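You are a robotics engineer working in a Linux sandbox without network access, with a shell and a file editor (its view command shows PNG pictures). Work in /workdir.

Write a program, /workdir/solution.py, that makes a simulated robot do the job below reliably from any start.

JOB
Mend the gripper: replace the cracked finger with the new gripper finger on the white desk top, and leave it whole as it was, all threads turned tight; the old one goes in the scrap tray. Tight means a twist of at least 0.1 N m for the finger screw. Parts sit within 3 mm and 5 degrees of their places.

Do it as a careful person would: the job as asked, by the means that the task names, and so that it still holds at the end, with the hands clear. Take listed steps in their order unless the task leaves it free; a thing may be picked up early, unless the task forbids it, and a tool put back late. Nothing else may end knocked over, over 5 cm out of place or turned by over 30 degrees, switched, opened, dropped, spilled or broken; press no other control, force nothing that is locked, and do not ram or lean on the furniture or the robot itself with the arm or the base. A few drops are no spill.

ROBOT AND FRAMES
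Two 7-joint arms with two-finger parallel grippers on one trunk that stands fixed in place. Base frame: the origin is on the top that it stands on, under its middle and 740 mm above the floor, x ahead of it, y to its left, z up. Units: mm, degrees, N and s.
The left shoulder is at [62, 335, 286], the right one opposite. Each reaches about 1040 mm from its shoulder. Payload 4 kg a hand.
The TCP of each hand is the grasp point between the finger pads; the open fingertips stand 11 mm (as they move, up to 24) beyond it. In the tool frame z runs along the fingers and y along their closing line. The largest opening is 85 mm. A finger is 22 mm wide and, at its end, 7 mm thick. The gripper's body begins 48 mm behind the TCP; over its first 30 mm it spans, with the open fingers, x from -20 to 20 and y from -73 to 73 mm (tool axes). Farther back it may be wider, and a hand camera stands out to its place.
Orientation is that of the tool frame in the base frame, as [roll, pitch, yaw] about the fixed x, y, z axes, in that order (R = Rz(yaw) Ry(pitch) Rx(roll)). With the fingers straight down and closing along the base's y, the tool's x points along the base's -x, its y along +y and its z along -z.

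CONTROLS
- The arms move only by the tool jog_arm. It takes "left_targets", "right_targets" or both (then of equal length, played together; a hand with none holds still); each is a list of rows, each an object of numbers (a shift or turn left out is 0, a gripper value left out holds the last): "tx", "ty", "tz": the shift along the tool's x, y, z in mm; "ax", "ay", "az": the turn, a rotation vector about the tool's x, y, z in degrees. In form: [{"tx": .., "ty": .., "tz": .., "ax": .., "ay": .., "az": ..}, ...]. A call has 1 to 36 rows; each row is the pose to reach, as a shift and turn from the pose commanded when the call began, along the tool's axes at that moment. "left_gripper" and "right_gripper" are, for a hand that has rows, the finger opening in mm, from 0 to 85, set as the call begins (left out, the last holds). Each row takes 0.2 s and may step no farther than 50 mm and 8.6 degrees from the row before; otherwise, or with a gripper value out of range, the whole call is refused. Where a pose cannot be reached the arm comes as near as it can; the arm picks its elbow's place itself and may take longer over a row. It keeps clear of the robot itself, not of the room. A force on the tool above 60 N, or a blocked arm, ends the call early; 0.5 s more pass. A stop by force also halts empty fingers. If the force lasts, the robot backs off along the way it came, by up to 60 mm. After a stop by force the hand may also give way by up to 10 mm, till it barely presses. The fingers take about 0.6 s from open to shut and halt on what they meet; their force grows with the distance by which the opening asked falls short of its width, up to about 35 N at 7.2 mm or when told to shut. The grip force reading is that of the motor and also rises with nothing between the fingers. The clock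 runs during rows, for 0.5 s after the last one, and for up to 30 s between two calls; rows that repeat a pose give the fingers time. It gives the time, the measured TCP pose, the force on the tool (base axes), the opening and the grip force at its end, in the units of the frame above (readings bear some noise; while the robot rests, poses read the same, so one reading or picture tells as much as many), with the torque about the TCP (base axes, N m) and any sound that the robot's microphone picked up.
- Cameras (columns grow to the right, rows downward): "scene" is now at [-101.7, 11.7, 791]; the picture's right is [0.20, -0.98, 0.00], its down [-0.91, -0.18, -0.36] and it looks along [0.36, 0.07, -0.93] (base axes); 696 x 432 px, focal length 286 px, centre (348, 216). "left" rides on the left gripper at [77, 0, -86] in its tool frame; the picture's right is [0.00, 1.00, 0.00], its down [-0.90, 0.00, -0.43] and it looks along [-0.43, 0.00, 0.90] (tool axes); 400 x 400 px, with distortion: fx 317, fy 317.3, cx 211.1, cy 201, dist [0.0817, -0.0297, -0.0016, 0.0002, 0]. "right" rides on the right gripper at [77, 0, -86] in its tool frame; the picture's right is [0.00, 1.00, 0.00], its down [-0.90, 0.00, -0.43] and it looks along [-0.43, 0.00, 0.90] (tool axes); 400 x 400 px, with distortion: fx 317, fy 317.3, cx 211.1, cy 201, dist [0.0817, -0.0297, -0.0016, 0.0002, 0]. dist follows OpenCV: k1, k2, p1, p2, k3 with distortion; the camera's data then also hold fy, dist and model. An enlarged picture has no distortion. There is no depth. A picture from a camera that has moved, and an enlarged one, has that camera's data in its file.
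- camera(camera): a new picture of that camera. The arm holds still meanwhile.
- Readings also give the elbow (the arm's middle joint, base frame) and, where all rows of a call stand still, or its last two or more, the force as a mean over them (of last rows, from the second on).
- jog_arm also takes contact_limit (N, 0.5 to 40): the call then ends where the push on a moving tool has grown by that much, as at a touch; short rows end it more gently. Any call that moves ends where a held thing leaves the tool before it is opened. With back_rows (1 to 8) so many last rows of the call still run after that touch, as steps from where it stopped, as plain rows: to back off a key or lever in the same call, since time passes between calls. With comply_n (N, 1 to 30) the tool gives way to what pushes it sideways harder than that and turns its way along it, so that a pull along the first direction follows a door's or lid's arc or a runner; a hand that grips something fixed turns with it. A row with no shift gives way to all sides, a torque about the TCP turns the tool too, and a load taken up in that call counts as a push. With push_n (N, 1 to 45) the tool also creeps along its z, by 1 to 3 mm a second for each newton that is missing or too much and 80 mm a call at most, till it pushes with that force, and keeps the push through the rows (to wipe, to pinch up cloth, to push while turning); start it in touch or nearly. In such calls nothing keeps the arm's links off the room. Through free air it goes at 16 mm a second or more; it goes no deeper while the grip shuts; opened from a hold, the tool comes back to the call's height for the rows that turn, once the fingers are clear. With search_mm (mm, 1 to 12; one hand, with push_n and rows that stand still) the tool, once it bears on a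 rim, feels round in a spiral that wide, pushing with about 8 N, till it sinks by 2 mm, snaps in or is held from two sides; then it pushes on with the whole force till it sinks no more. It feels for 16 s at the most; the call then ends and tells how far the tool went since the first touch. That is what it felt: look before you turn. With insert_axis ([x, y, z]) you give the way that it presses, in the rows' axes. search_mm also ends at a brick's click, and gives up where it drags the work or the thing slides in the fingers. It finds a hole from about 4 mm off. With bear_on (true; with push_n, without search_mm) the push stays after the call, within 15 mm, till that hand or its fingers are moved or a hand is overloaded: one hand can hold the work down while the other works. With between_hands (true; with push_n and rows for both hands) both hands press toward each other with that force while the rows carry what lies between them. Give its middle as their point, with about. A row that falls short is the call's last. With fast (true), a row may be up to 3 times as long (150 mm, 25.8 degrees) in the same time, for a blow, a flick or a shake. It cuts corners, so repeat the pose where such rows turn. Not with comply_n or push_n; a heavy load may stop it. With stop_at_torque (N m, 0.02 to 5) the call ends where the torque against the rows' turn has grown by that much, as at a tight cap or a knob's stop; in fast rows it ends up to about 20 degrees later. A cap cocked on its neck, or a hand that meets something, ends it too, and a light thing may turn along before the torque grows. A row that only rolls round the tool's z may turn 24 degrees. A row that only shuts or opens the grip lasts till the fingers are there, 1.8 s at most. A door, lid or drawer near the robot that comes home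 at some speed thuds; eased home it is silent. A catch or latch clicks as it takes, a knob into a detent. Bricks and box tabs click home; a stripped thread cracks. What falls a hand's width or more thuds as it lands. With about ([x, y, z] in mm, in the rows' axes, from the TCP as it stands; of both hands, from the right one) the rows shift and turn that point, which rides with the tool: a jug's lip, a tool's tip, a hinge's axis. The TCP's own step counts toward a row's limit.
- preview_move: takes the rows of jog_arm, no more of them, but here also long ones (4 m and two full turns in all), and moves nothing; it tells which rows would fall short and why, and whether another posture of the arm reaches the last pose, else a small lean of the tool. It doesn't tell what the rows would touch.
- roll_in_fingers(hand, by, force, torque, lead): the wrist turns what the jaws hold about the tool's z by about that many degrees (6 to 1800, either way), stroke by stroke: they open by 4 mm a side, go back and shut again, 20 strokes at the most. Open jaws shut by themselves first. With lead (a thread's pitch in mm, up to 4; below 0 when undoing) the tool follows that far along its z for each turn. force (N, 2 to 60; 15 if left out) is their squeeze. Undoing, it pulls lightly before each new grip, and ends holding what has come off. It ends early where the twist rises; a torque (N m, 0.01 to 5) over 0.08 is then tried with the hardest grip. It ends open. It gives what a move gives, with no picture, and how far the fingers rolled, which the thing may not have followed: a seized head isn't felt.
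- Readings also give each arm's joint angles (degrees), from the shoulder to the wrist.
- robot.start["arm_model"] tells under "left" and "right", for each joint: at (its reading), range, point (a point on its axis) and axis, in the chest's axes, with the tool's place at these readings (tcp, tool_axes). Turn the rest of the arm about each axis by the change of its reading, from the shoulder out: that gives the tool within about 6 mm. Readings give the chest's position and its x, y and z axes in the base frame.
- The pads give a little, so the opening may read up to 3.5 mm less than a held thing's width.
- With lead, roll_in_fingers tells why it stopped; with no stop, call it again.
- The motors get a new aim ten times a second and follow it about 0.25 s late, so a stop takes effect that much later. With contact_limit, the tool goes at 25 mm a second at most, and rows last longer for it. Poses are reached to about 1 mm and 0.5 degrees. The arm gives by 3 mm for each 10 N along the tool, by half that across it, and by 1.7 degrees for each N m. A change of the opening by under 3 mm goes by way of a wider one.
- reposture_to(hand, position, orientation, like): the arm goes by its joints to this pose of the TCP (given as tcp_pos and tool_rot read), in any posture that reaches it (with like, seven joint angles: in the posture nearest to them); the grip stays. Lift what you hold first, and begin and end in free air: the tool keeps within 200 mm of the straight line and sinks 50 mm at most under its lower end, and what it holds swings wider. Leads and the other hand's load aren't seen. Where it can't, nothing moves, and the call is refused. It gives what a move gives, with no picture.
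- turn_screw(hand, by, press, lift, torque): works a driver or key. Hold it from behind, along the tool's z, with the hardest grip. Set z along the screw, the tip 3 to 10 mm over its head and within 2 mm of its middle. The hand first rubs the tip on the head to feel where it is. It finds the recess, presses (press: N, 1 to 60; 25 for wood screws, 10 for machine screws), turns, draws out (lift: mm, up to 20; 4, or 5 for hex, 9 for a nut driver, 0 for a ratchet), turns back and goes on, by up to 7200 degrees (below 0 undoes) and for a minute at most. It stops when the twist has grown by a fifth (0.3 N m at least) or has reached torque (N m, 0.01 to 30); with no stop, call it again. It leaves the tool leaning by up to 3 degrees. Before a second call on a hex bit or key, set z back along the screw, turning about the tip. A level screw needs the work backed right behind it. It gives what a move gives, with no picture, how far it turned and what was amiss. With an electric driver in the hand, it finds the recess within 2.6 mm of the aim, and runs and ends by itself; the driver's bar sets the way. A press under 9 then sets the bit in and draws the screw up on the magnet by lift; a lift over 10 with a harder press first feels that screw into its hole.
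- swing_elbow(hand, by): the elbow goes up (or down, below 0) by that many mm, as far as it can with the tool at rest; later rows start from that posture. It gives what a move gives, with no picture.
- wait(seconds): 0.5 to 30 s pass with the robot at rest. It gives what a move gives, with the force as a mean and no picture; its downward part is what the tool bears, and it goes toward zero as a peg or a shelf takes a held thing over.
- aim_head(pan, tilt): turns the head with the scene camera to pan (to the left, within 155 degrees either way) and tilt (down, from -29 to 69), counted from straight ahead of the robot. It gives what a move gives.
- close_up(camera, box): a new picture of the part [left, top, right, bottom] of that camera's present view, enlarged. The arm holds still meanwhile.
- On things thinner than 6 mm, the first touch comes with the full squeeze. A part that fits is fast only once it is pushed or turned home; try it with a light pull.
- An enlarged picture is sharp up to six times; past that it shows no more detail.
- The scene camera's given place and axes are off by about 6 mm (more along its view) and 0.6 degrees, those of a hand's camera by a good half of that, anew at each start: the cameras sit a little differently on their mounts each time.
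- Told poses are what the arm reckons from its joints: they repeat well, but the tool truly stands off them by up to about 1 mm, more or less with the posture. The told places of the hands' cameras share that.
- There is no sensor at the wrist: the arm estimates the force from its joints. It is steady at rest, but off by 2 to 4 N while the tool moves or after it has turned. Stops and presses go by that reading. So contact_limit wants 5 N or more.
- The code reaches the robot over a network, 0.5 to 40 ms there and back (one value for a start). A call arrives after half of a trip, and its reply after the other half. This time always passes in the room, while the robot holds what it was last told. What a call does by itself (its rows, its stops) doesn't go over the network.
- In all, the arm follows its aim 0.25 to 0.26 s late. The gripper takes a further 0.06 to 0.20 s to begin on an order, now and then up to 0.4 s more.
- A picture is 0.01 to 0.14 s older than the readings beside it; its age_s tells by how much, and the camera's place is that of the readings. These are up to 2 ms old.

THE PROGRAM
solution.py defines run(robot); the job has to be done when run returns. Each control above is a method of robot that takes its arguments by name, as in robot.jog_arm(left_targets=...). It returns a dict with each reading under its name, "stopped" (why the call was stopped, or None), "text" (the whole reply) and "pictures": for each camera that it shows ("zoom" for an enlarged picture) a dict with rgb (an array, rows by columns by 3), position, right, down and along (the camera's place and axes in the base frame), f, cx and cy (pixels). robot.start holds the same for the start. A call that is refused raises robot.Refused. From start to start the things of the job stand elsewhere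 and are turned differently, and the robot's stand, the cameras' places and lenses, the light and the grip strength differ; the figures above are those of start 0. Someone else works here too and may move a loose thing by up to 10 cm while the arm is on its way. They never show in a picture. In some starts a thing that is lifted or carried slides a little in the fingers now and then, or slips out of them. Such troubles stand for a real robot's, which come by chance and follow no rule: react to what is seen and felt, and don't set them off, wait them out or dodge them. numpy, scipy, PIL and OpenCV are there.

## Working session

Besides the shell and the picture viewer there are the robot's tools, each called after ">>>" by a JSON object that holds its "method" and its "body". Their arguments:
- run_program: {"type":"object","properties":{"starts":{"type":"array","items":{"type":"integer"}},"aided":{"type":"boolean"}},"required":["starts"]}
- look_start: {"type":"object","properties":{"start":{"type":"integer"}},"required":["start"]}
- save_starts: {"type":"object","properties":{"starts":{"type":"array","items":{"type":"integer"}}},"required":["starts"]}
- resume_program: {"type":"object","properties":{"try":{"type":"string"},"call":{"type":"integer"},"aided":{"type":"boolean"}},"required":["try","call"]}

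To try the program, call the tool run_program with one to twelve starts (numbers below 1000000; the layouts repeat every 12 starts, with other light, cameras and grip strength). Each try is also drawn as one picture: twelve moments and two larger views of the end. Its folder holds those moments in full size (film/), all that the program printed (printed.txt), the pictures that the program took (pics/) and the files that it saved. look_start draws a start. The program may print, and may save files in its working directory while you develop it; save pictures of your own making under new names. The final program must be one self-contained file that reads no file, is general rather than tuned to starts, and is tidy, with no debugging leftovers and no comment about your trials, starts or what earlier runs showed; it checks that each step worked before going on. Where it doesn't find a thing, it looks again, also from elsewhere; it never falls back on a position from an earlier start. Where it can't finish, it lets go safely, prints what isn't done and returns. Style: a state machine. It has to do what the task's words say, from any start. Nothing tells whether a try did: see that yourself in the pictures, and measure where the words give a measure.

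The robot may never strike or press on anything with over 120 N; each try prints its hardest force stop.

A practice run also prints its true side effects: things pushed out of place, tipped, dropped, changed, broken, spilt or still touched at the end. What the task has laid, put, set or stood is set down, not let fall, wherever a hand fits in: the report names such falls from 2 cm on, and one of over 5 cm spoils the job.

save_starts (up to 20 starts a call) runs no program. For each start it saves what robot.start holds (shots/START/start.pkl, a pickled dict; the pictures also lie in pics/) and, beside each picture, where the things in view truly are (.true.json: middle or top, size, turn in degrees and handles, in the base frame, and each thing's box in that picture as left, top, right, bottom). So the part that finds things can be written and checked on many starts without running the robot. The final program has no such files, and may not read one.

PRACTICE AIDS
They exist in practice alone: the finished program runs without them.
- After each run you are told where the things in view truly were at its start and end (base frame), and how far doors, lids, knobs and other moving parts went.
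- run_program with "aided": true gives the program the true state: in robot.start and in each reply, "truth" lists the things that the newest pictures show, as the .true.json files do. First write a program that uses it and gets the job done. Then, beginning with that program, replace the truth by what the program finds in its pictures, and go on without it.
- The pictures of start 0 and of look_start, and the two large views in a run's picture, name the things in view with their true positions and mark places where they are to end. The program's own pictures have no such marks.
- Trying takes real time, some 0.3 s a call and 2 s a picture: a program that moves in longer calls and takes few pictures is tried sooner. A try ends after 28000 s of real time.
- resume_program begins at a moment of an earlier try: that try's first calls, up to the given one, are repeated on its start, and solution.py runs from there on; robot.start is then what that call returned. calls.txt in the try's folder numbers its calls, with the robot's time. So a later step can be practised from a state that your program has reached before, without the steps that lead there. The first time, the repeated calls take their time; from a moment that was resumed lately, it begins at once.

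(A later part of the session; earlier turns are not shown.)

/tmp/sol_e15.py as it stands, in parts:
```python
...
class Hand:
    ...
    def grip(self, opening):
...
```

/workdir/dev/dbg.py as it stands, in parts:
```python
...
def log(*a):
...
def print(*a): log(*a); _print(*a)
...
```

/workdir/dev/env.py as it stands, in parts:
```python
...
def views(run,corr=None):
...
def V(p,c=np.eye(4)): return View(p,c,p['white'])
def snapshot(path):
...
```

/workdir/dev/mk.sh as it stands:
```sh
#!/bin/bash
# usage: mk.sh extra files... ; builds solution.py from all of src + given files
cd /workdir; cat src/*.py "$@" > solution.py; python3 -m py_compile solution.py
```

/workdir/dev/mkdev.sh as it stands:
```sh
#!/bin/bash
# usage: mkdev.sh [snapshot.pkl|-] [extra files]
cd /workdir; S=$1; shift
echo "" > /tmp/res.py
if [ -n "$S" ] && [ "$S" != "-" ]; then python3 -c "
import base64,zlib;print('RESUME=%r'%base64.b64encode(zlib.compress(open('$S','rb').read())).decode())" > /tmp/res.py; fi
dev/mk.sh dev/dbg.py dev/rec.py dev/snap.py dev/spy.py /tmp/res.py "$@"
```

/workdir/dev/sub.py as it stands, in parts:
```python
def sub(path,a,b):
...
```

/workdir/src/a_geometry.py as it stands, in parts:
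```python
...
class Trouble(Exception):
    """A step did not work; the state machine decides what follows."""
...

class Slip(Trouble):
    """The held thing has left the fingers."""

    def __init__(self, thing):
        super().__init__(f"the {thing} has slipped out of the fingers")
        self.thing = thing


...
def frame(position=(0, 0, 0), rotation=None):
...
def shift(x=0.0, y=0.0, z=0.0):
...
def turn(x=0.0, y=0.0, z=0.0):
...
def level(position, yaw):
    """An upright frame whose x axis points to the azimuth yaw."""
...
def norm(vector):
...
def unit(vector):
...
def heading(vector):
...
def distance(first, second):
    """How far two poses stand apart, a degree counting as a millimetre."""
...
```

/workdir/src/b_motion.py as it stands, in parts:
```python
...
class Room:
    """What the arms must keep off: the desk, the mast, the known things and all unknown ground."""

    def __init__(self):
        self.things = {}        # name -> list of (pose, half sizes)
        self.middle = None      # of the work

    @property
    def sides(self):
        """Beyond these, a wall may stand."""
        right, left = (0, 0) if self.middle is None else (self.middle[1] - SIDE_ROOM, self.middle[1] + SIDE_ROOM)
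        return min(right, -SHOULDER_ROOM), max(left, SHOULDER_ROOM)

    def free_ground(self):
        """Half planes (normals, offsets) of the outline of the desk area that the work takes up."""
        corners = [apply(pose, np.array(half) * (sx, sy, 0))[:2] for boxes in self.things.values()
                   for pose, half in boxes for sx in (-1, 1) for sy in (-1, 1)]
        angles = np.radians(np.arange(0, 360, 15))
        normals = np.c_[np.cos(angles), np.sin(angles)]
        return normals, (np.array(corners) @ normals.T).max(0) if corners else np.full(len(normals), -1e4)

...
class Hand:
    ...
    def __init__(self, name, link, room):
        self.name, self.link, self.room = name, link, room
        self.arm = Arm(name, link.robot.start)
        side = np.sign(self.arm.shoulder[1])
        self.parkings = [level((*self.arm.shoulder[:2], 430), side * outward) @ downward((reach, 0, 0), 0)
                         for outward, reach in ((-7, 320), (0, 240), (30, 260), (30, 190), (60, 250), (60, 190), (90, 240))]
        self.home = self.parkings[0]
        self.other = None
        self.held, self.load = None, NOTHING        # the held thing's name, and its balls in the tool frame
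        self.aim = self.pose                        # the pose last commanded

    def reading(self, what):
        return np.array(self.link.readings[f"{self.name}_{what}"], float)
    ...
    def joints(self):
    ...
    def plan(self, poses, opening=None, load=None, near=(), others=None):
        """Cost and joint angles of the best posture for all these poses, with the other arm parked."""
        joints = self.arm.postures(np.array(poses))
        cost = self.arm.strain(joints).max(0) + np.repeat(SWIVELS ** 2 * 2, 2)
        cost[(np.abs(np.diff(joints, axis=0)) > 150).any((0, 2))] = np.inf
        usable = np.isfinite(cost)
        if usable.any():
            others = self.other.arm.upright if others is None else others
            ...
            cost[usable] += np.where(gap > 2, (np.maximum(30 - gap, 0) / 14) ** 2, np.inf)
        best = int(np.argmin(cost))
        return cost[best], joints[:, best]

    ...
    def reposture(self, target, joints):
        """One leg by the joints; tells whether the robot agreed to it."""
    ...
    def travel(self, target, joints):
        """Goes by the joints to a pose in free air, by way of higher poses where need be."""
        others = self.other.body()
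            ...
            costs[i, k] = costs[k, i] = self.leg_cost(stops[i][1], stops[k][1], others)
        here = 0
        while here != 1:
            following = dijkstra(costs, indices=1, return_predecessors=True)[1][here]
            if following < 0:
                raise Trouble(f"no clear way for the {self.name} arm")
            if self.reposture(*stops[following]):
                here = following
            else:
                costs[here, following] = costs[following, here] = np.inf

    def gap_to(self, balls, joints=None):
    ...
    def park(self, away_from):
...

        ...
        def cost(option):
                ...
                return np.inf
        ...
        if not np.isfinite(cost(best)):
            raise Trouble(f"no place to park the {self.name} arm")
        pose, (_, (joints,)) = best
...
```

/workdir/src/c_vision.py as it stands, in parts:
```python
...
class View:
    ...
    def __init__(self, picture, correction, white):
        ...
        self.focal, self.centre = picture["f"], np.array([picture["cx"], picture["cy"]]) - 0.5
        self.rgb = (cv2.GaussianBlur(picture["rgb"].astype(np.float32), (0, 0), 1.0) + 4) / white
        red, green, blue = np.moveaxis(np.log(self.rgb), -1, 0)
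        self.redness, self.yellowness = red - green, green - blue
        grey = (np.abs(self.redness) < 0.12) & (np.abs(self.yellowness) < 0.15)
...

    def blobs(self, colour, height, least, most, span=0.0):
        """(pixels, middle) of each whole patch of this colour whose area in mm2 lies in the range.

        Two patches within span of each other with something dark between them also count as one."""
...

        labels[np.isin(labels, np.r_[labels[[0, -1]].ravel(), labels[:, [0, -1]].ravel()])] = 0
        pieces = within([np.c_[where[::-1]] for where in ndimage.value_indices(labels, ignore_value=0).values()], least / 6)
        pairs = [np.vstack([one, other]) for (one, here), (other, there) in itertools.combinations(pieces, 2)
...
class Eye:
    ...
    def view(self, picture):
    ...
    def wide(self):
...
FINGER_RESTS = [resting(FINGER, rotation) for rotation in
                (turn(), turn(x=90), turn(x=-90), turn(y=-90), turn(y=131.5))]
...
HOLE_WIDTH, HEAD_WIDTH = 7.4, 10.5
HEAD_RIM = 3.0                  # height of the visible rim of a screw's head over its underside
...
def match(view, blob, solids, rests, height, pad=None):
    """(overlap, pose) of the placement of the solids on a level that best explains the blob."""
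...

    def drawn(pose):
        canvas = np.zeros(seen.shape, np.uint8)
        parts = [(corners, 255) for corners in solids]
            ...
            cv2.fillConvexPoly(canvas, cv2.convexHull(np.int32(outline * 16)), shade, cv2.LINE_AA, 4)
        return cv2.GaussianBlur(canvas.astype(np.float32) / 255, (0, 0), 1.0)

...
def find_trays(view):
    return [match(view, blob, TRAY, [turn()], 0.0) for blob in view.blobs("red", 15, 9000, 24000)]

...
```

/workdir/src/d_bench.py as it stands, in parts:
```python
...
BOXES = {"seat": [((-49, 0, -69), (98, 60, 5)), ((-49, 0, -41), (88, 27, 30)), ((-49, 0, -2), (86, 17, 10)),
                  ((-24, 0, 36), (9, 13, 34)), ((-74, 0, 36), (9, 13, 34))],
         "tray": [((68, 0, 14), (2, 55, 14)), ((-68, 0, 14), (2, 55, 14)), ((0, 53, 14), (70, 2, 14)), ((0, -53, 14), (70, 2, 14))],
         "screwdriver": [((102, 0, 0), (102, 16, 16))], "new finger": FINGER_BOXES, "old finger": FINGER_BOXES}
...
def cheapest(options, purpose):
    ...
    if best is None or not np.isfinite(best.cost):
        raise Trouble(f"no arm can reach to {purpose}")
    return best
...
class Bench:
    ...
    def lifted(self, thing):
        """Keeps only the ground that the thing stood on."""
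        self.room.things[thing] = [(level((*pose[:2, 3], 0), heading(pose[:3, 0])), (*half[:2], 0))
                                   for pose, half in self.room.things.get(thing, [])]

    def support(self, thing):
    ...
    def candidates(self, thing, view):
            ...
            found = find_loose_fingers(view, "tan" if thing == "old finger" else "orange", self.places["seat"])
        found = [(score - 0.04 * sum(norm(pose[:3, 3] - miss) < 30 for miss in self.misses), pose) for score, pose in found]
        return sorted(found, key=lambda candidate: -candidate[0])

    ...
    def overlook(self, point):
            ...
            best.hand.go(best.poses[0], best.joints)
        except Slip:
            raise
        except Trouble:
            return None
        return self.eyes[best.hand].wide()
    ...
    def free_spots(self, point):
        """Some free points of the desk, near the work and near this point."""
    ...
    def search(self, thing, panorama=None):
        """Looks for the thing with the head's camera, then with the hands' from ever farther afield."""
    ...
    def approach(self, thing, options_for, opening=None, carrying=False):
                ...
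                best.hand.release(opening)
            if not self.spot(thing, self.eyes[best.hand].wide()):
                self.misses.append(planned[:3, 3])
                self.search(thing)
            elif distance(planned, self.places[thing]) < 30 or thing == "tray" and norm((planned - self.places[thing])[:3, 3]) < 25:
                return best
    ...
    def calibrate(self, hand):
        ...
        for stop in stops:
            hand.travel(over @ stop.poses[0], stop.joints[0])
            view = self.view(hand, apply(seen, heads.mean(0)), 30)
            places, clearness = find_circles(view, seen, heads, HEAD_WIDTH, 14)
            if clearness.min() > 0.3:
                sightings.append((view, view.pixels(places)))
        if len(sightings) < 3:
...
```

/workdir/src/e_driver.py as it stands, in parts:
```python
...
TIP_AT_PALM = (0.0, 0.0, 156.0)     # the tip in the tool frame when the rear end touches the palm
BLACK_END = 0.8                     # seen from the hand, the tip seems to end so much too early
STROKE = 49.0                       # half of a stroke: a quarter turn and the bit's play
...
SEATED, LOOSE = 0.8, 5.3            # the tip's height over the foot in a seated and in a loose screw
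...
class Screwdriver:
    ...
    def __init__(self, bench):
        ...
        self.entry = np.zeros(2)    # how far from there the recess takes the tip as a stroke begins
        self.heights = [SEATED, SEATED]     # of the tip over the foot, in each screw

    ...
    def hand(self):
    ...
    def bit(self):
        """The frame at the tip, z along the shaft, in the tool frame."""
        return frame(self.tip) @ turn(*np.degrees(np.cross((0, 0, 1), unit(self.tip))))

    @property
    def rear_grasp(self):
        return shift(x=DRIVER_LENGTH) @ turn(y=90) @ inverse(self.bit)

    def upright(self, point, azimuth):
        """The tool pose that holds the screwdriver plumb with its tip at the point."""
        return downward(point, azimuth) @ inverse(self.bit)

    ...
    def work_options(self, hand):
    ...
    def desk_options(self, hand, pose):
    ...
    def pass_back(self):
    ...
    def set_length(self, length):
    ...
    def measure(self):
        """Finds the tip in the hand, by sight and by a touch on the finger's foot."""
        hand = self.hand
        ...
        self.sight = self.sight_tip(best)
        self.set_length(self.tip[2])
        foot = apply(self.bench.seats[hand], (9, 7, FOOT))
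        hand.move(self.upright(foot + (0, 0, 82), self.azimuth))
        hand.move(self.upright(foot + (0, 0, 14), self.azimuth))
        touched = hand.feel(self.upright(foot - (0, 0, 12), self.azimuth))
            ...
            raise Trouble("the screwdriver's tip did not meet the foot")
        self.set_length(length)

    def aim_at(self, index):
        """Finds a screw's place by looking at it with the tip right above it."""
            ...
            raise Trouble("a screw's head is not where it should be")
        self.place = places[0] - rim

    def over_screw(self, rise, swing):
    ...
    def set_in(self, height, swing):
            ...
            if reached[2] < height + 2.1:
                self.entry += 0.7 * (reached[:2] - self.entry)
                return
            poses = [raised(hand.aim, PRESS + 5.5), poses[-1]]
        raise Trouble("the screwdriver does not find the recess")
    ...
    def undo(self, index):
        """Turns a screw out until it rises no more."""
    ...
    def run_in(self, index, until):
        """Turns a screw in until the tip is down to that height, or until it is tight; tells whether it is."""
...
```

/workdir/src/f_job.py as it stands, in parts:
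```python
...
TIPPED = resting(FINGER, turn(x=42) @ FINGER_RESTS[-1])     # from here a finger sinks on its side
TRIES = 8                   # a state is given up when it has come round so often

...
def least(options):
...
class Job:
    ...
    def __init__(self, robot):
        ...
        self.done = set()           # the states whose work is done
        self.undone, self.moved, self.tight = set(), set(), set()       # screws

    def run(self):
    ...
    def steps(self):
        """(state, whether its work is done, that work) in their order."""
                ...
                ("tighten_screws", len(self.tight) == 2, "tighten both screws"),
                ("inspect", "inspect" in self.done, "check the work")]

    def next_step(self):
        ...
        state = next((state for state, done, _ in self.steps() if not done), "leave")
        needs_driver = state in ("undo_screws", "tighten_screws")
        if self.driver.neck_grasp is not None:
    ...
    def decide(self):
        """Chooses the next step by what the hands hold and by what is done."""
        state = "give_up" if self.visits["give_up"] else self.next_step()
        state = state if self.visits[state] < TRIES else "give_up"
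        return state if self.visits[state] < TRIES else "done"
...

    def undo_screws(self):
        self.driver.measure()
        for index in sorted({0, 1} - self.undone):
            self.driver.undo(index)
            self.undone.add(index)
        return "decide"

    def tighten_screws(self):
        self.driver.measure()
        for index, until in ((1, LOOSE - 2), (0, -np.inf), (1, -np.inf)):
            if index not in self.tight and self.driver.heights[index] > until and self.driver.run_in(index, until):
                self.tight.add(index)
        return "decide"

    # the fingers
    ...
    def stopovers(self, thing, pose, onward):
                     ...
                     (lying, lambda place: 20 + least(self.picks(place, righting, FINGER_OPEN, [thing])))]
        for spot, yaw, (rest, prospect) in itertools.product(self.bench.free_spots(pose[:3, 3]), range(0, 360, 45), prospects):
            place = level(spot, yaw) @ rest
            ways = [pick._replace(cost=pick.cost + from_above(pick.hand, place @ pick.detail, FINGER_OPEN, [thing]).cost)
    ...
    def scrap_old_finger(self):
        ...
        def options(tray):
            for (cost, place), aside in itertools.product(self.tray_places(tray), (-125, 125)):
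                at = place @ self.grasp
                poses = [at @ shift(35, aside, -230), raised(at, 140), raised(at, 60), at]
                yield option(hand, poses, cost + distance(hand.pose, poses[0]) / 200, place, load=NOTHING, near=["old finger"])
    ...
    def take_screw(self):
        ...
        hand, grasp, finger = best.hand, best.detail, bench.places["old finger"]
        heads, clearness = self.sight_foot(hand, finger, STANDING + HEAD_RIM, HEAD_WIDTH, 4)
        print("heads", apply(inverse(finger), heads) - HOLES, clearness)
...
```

```bash
cd /workdir; python3 - <<'E'
import re,glob,numpy as np
for f in sorted(glob.glob('runs/04[2-5]*/log.txt')):
    L=open(f).read().split('\n'); seg=[]; out=[]; last=None; n=0; nud=0
    for l in L+['AIM']:
        m=re.match(r'\s+(\d+) jog',l)
        if m: n=int(m[1])
        if l.startswith('IN '):
            v=[float(x) for x in re.findall(r'-?[\d.]+',l)]; seg.append(v[:3])
            if last is not None and n-last>3: nud+=(n-last-3)//2
            last=n
        elif l.startswith('AIM'):
            if seg:
                s=np.array(seg); d=np.hypot(s[:,0],s[:,1]); out.append(f'n{len(s)} med{np.median(d):.1f} max{d.max():.1f} nud{nud}')
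            seg=[]; last=None; nud=0
    print(f[5:16],' | '.join(out))
    T=[l for l in L if l.startswith('STROKE') and 'stop True' in l]
    print('      ',[ (re.search(r'h ([-\d.]+)',l)[1],re.search(r'swing (\S+)',l)[1],re.search(r'torque \[(.*?)\]',l)[1].split()[2]) for l in T])
E
```

```text
042_start47 n9 med0.3 max0.5 nud0 | n20 med0.8 max1.4 nud0 | n11 med0.6 max0.8 nud0
       [('1.00', '25', '-0.01'), ('1.00', '15', '-0.04'), ('0.90', '20', '0.04'), ('0.90', '14', '-0.03')]
043_start49 n21 med0.7 max1.1 nud0 | n23 med2.1 max2.4 nud0
       []
043_start51 n21 med0.5 max0.8 nud0 | n22 med0.4 max0.9 nud0 | n9 med1.3 max1.7 nud0 | n20 med1.8 max2.1 nud0 | n11 med1.6 max1.9 nud0
       [('1.10', '16', '-0.05'), ('1.00', '4', '-0.11'), ('0.90', '18', '0.1'), ('0.69', '12', '0.14')]
043_start52 n22 med1.0 max1.4 nud0 | n22 med2.3 max2.5 nud0
       []
043_start56 n22 med0.4 max0.8 nud0 | n22 med0.7 max1.5 nud0 | n9 med0.3 max0.4 nud0 | n19 med0.5 max0.8 nud0 | n11 med0.3 max0.6 nud0
       [('0.80', '-48', '0.22'), ('0.90', '23', '0.13'), ('0.90', '6', '-0.17'), ('1.00', '-2', '-0.03')]
044_start52 
       []
045_start48 n22 med1.4 max2.1 nud0 | n22 med1.5 max2.1 nud0
       []
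045_start49 n23 med1.7 max2.8 nud2 | n3 med0.3 max0.6 nud0 | n18 med1.0 max1.7 nud0
       []
045_start50 n22 med0.8 max1.7 nud0 | n21 med0.9 max1.6 nud0
       []
045_start53 n23 med0.7 max2.3 nud9 | n17 med0.5 max2.1 nud0 | n6 med0.8 max1.4 nud2 | n12 med1.1 max1.5 nud3 | n6 med1.5 max1.6 nud0 | n5 med1.2 max1.7 nud0 | n5 med2.0 max2.3 nud0 | n10 med4.6 max6.7 nud6
       [('3.70', '43', '0.08'), ('2.15', '-36', '0.27'), ('1.55', '22', '0.25'), ('1.15', '-8', '0.21'), ('0.26', '18', '0.34'), ('0.20', '36', '0.16')]
045_start54 n23 med1.2 max1.6 nud1 | n21 med1.2 max1.5 nud0 | n9 med1.3 max1.6 nud0 | n20 med1.3 max1.7 nud0 | n11 med1.5 max1.8 nud0
       [('0.90', '12', '0.08'), ('1.00', '6', '-0.09'), ('0.80', '15', '-0.18'), ('0.80', '-2', '-0.13')]
045_start55 n22 med1.1 max1.7 nud0 | n21 med1.2 max1.4 nud0 | n8 med0.3 max0.5 nud0 | n20 med0.3 max0.7 nud0 | n12 med0.2 max0.4 nud0
       [('0.80', '16', '-0.24'), ('0.80', '9', '-0.07'), ('0.80', '16', '-0.14'), ('0.60', '7', '-0.18')]
045_start57 n22 med0.5 max0.9 nud0 | n23 med0.4 max0.6 nud0 | n10 med0.8 max1.5 nud0 | n20 med1.5 max1.7 nud0 | n10 med1.8 max2.0 nud0
       [('0.80', '18', '-0.05'), ('0.60', '10', '0.07'), ('0.81', '21', '-0.06'), ('0.80', '1', '-0.13')]
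045_start58 n21 med1.0 max1.3 nud0 | n21 med1.6 max1.9 nud0 | n10 med1.0 max1.2 nud0 | n20 med2.2 max2.8 nud0 | n10 med2.0 max3.1 nud0
       [('0.90', '2', '-0.23'), ('0.50', '-14', '-0.44'), ('0.50', '-10', '-0.42'), ('0.30', '-25', '-0.33')]
```

```bash
cd /workdir; cat > /tmp/e.py <<'E'
exec(open('/workdir/dev/sub.py').read())
# shunned poses
sub('b_motion.py','''        self.aim = self.pose                        # the pose last commanded
''','''        self.aim = self.pose                        # the pose last commanded
        self.shunned = []                           # poses that could not be reached, or showed nothing
''')
sub('b_motion.py','''        here = 0
        while here != 1:
            following = dijkstra(costs, indices=1, return_predecessors=True)[1][here]
            if following < 0:
                raise Trouble(f"no clear way for the {self.name} arm")
            if self.reposture(*stops[following]):
                here = following
            else:
                costs[here, following] = costs[following, here] = np.inf
''','''        here = refusals = 0
        while here != 1:
            following = dijkstra(costs, indices=1, return_predecessors=True)[1][here]
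            if following < 0 or refusals > 3:
                self.shunned.append(target)
                raise Blocked(f"no clear way for the {self.name} arm")
            if self.reposture(*stops[following]):
                here = following
            else:
                costs[here, following] = costs[following, here] = np.inf
                refusals += following == 1
''')
sub('a_geometry.py','''class Slip(Trouble):''','''class Blocked(Trouble):
    """An arm has found no way to its aim and stands in free air."""


class Slip(Trouble):''')
sub('b_motion.py','''        best = int(np.argmin(cost))
        return cost[best], joints[:, best]''','''        best = int(np.argmin(cost))
        return cost[best] + 4 * sum(distance(poses[0], pose) < 35 for pose in self.shunned), joints[:, best]''')
sub('d_bench.py','''            if not self.spot(thing, self.eyes[best.hand].wide()):
                self.misses.append(planned[:3, 3])
''','''            if not self.spot(thing, self.eyes[best.hand].wide()):
                best.hand.shunned.append(best.poses[0])
                self.misses.append(planned[:3, 3])
''')
sub('d_bench.py','''        found = [(score - 0.04 * sum(norm(pose[:3, 3] - miss) < 30 for miss in self.misses), pose) for score, pose in found]
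''','''        found = [(score - 0.07 * any(norm(pose[:3, 3] - miss) < 30 for miss in self.misses), pose) for score, pose in found]
''')
sub('d_bench.py','''            hand.travel(over @ stop.poses[0], stop.joints[0])
            view''','''            try:
                hand.travel(over @ stop.poses[0], stop.joints[0])
            except Blocked:
                continue
            view''')
sub('d_bench.py','''        except Slip:
            raise
        except Trouble:
            return None''','''        except Blocked:
            return None''')
sub('d_bench.py','''        raise Trouble(f"no arm can reach to {purpose}")''','''        raise Blocked(f"no arm can reach to {purpose}")''')
sub('b_motion.py','''raise Trouble(f"no place to park''','''raise Blocked(f"no place to park''')
sub('d_bench.py','''        self.room.things[thing] = [(level((*pose[:2, 3], 0), heading(pose[:3, 0])), (*half[:2], 0))
                                   for pose, half in self.room.things.get(thing, [])]
''','''        self.room.ground += self.room.things.pop(thing, [])
''')
sub('d_bench.py','''"""Keeps only the ground that the thing stood on."""''','''"""The thing is in the way no more, and the ground that it stood on is known to be free."""''')
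sub('b_motion.py','''        self.middle = None      # of the work
''','''        self.ground = []        # the same for things that have been taken away
        self.middle = None      # of the work
''')
sub('b_motion.py','''for boxes in self.things.values()
                   for pose, half in boxes for sx''','''for boxes in (self.ground, *self.things.values())
                   for pose, half in boxes for sx''')
# a tray may reach over the picture's edge
sub('c_vision.py','''    def blobs(self, colour, height, least, most, span=0.0):
        """(pixels, middle) of each whole patch of this colour whose area in mm2 lies in the range.
''','''    def blobs(self, colour, height, least, most, span=0.0, whole=True):
        """(pixels, middle) of each patch of this colour whose area in mm2 lies in the range.
''')
sub('c_vision.py','''        labels[np.isin(labels, np.r_[labels[[0, -1]].ravel(), labels[:, [0, -1]].ravel()])] = 0
''','''        if whole:
            labels[np.isin(labels, np.r_[labels[[0, -1]].ravel(), labels[:, [0, -1]].ravel()])] = 0
''')
sub('c_vision.py','''view.blobs("red", 15, 9000, 24000)''','''view.blobs("red", 15, 10000, 24000, whole=False)''')
sub('c_vision.py','''    def drawn(pose):
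        canvas''','''    columns, rows = (corner[axis] + (np.arange(seen.shape[1 - axis]) + 0.5) / scale for axis in (0, 1))
    pictured = np.outer((rows > 0) & (rows < view.light.shape[0]), (columns > 0) & (columns < view.light.shape[1]))

    def drawn(pose):
        canvas''')
sub('c_vision.py','''cv2.GaussianBlur(canvas.astype(np.float32) / 255, (0, 0), 1.0)''','''cv2.GaussianBlur(canvas.astype(np.float32) / 255 * pictured, (0, 0), 1.0)''')
sub('c_vision.py','''(0, 0), 1.0)

    columns, rows = (corner''','''(0, 0), 1.0)
    columns, rows = (corner''')
sub('f_job.py','''(-125, 125)):
                at = place @ self.grasp
                poses = [at @ shift(35, aside, -230)''','''(-115, 115)):
                at = place @ self.grasp
                poses = [at @ shift(35, aside, -240)''')
# stopovers
sub('f_job.py','''        for spot, yaw, (rest, prospect) in itertools.product(self.bench.free_spots(pose[:3, 3]), range(0, 360, 45), prospects):
''','''        if lying is FINGER_RESTS[0]:
            del prospects[1:]
        for spot, yaw, (rest, prospect) in itertools.product(self.bench.free_spots(pose[:3, 3]), range(0, 360, 45), prospects):
''')
sub('f_job.py','''STANDING + HEAD_RIM, HEAD_WIDTH, 4)''','''STANDING + HEAD_RIM, HEAD_WIDTH, 6)''')
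# the driver
sub('e_driver.py','''        """The frame at the tip, z along the shaft, in the tool frame."""
        return frame(self.tip) @ turn(*np.degrees(np.cross((0, 0, 1), unit(self.tip))))
''','''        """The frame at the tip, z along the shaft, in the tool frame.

        Along the pads the handle may both slide and tip; each is taken to account for half."""
        return frame(self.tip) @ turn(*np.degrees(np.cross((0, 0, 1), unit(self.tip * (0.5, 1, 1)))))

    @property
    def askew(self):
        """Whether the handle has shifted so far in the jaws that it needs a new grip."""
        return norm(self.tip[:2]) > 11
''')
sub('e_driver.py','''        self.heights = [SEATED, SEATED] ''','''        self.entries = []           # the same for each stroke since the screw was last looked at
        self.heights = [SEATED, SEATED] ''')
sub('e_driver.py','''        self.place = places[0] - rim
''','''        self.place, self.entries = places[0] - rim, []
''')
sub('e_driver.py','''                self.entry += 0.7 * (reached[:2] - self.entry)
                return
''','''                self.entry = self.entry + 0.7 * (reached[:2] - self.entry)
                self.entries.append(self.entry)
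                if norm(self.entry) > 3.5 or norm(self.entry - self.entries[:3][-1]) > 2.2:
                    raise Trouble("the screwdriver has shifted in the jaws")
                return
''')
sub('f_job.py','''    def undo_screws(self):
        self.driver.measure()
        for index in sorted({0, 1} - self.undone):
            self.driver.undo(index)
            self.undone.add(index)
        return "decide"

    def tighten_screws(self):
        self.driver.measure()
        for index, until in ((1, LOOSE - 2), (0, -np.inf), (1, -np.inf)):
            if index not in self.tight and self.driver.heights[index] > until and self.driver.run_in(index, until):
                self.tight.add(index)
        return "decide"
''','''    def regrip_driver(self):
        self.driver.pass_back()
        return "pass_driver"

    def undo_screws(self):
        if not self.driver.measure():
            return "regrip_driver"
        for index in sorted({0, 1} - self.undone):
            self.driver.undo(index)
            self.undone.add(index)
        return "decide"

    def tighten_screws(self):
        if not self.driver.measure():
            return "regrip_driver"
        for index, until in ((1, LOOSE - 2), (0, -np.inf), (1, -np.inf)):
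            if index not in self.tight and self.driver.heights[index] > until and self.driver.run_in(index, until):
                self.tight.add(index)
        return "decide"

    def check_screws(self):
        """Tries both screws once more, with the tip measured anew."""
        if not self.driver.measure():
            return "regrip_driver"
        for index in sorted({0, 1} - self.checked):
            self.driver.run_in(index, -np.inf)
            self.checked.add(index)
        return "decide"
''')
sub('e_driver.py','''
    @property
    def askew(self):
        """Whether the handle has shifted so far in the jaws that it needs a new grip."""
        return norm(self.tip[:2]) > 11
''','')
sub('e_driver.py','''"""Finds the tip in the hand, by sight and by a touch on the finger's foot."""''','''"""Finds the tip in the hand, by sight and by a touch on the finger's foot; tells whether the grip will do."""''')
sub('e_driver.py','''        self.set_length(self.tip[2])
''','''        self.set_length(self.tip[2])
        if norm(self.tip[:2]) > ASKEW:
            return False
''')
sub('e_driver.py','''        self.set_length(length)
''','''        self.set_length(length)
        return True
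''')
sub('e_driver.py','''BLACK_END = 0.8 ''','''ASKEW = 11.0                        # with the tip farther from the tool's axis, the handle is gripped anew
BLACK_END = 0.8 ''')
sub('f_job.py','''        self.undone, self.moved, self.tight = set(), set(), set()       # screws
''','''        self.undone, self.moved, self.tight, self.checked = set(), set(), set(), set()      # screws
        self.stages = set()         # how far the work has been at any time
''')
sub('f_job.py','''                ("inspect", "inspect" in self.done''','''                ("check_screws", len(self.checked) == 2, "check that both screws are tight"),
                ("inspect", "inspect" in self.done''')
sub('f_job.py','''("undo_screws", "tighten_screws")''','''("undo_screws", "tighten_screws", "check_screws")''')
sub('f_job.py','''        state = "give_up" if self.visits["give_up"] else self.next_step()
''','''        stage = (*(done for _, done, _ in self.steps()), *np.round(self.driver.heights))
        if stage not in self.stages and not self.visits["give_up"]:
            self.stages.add(stage)
            self.visits.clear()
        state = "give_up" if self.visits["give_up"] else self.next_step()
''')
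sub('f_job.py','''# a state is given up when it has come round so often''','''# a state is given up when it has come round so often without any progress''')
E
python3 /tmp/e.py; cat >> dev/snap.py <<'E'
_up0=upgrade
def upgrade(job):
    _up0(job); b=job.bench
    if not hasattr(job,'stages'):
        job.stages=set(); job.checked=set(); b.room.ground=[]; job.driver.entries=[]
        for h in b.hands: h.shunned=[]
        if job.driver.home is not None: b.room.ground+=[(job.driver.home@frame(m),hf) for m,hf in BOXES['screwdriver']]
        for t in list(b.room.things):
            if all(hf[2]==0 for _,hf in b.room.things[t]): b.lifted(t)
E
grep -n "regrip_driver\|pass_driver\"" src/f_job.py; sed -n '/def pick_up/,/def take_neck/p' src/e_driver.py | tail -12
```

```text
110:            return "pass_driver" if needs_driver else "lay_driver"
232:    def regrip_driver(self):
234:        return "pass_driver"
238:            return "regrip_driver"
246:            return "regrip_driver"
255:            return "regrip_driver"
        hand.move(at @ shift(z=-35))
        if hand.press(at) > 8:
            raise Trouble("something is in the way of the screwdriver's neck")
        self.take_neck(hand, grasp)
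        if not self.astray:
            self.home = bench.places["screwdriver"]
        self.astray = True
        bench.note("screwdriver", self.home)
        bench.lifted("screwdriver")
        hand.move(raised(hand.aim, 90), step=20)

    def take_neck(self, hand, grasp):
```

```bash
cd /workdir; cat > /tmp/a.py <<'E'
exec(open('/workdir/dev/env.py').read())
P=views('045_start48')
for p in P:
    if p['n'] in (225,235,266,264,263):
        print(p['n'],[(round(s,2),q[:3,3].round(1),round(heading(q[:3,0]))) for s,q in find_trays(V(p))])
import base64
exec(open('/workdir/dev/snap.py').read().split('def upgrade')[0].split('class _P')[0]); exec('def upgrade'+'def upgrade'.join(open('/workdir/dev/snap.py').read().split('def upgrade')[1:]))
J=snapshot('045_start49/snap_0353_pick_driver*'); upgrade(J); b=J.bench; d=J.driver
for h in b.hands: print(h.name,least(d.desk_options(h,b.places['screwdriver'])),'home',least(d.desk_options(h,d.home)),'work',least(d.work_options(h)))
E
python3 /tmp/a.py; time python3 dev/p3.py 2>&1 | cut -c1-220 | tail -26
```

```text
225 [(np.float64(0.99), array([  41.1, -179.3,    0. ]), 39)]
235 [(np.float64(0.99), array([  43.7, -180.2,    0. ]), 40)]
263 []
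264 []
266 [(np.float64(0.99), array([  44.8, -173.9,    0. ]), 40)]
left 3.9428377509178545 home 0.01500639963912401 work 0.053785397469652926
right 1.5606666090619536 home 3.3543355921016342 work 0.7430330412363735
0 worker r {'r': 2.4, 'l': 8.6} | old l 7.0 az180 lean 0 yaw 29 | new l 1.8 az180 lean 0 | screws l 4.2 az0 lean 0 l 8.3 az180 lean 0 2.1
1 worker l {'r': 8.8, 'l': 3.4} | old r 4.7 az0 lean 0 yaw -30 | new r 1.0 az180 lean 0 | screws r 3.5 az0 lean 0 r 6.8 az0 lean 0 2.0
2 worker l {'r': inf, 'l': 12.3} | old l 20.1 az0 lean 0 yaw -149 | new l 11.4 az0 lean 0 | screws l 11.7 az0 lean 0 l 14.2 az0 lean 12 2.2
3 worker l {'r': inf, 'l': 14.0} | old l 20.6 az0 lean 0 yaw -149 | new l 9.1 az0 lean 0 | screws l 11.4 az0 lean 0 l 14.6 az0 lean 12 2.2
4 worker r {'r': 1.3, 'l': 9.9} | old l 5.3 az0 lean 15 yaw -59 | new l inf az180 lean 45 | screws l 4.5 az0 lean 0 l 5.3 az0 lean 12 2.1
   stop l 10.4 az180 lean 45 [308.  -8.   0.] -90.00000000000001 6.029791593551636
5 worker r {'r': 3.5, 'l': 4.4} | old l 6.0 az0 lean 15 yaw -30 | new l 7.6 az0 lean 45 | screws l 4.8 az0 lean 12 l 5.8 az0 lean 12 2.2
6 worker r {'r': 2.4, 'l': 11.8} | old l 4.5 az0 lean 15 yaw -59 | new l 2.6 az0 lean 0 | screws l 2.2 az0 lean 0 l 4.8 az0 lean 12 2.7
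7 worker r {'r': 4.3, 'l': 19.1} | old l 7.0 az0 lean 15 yaw -30 | new l inf az0 lean 45 | screws l 5.5 az0 lean 12 l 6.3 az0 lean 12 1.9
   stop l 9.1 az0 lean 45 [260. -32.   0.] -90.00000000000001 3.3718295097351074
8 worker l {'r': 9.8, 'l': 2.1} | old r 4.1 az0 lean 0 yaw 119 | new r 0.6 az0 lean 0 | screws r 2.2 az0 lean 0 r 5.6 az0 lean 12 3.1
9 worker l {'r': 9.5, 'l': 2.5} | old r 4.6 az180 lean 0 yaw -59 | new r 1.8 az180 lean -15 | screws r 3.3 az0 lean 0 r 6.8 az0 lean 0 2.3
10 worker r {'r': 2.4, 'l': 8.9} | old l 7.4 az180 lean 0 yaw 0 | new l 1.9 az180 lean 0 | screws l 4.1 az0 lean 0 l 8.6 az180 lean 0 2.0
11 worker r {'r': 2.3, 'l': 8.6} | old l 7.0 az180 lean 0 yaw 29 | new l 3.0 az180 lean -15 | screws l 5.3 az0 lean 0 l 8.3 az180 lean 0 2.0
real	0m37.040s
user	0m37.060s
sys	0m0.155s
```

```bash
cd /workdir; dev/mkdev.sh -; python3 -c "import ast;ast.parse(open('solution.py').read())"
```

```text
(no output)
```

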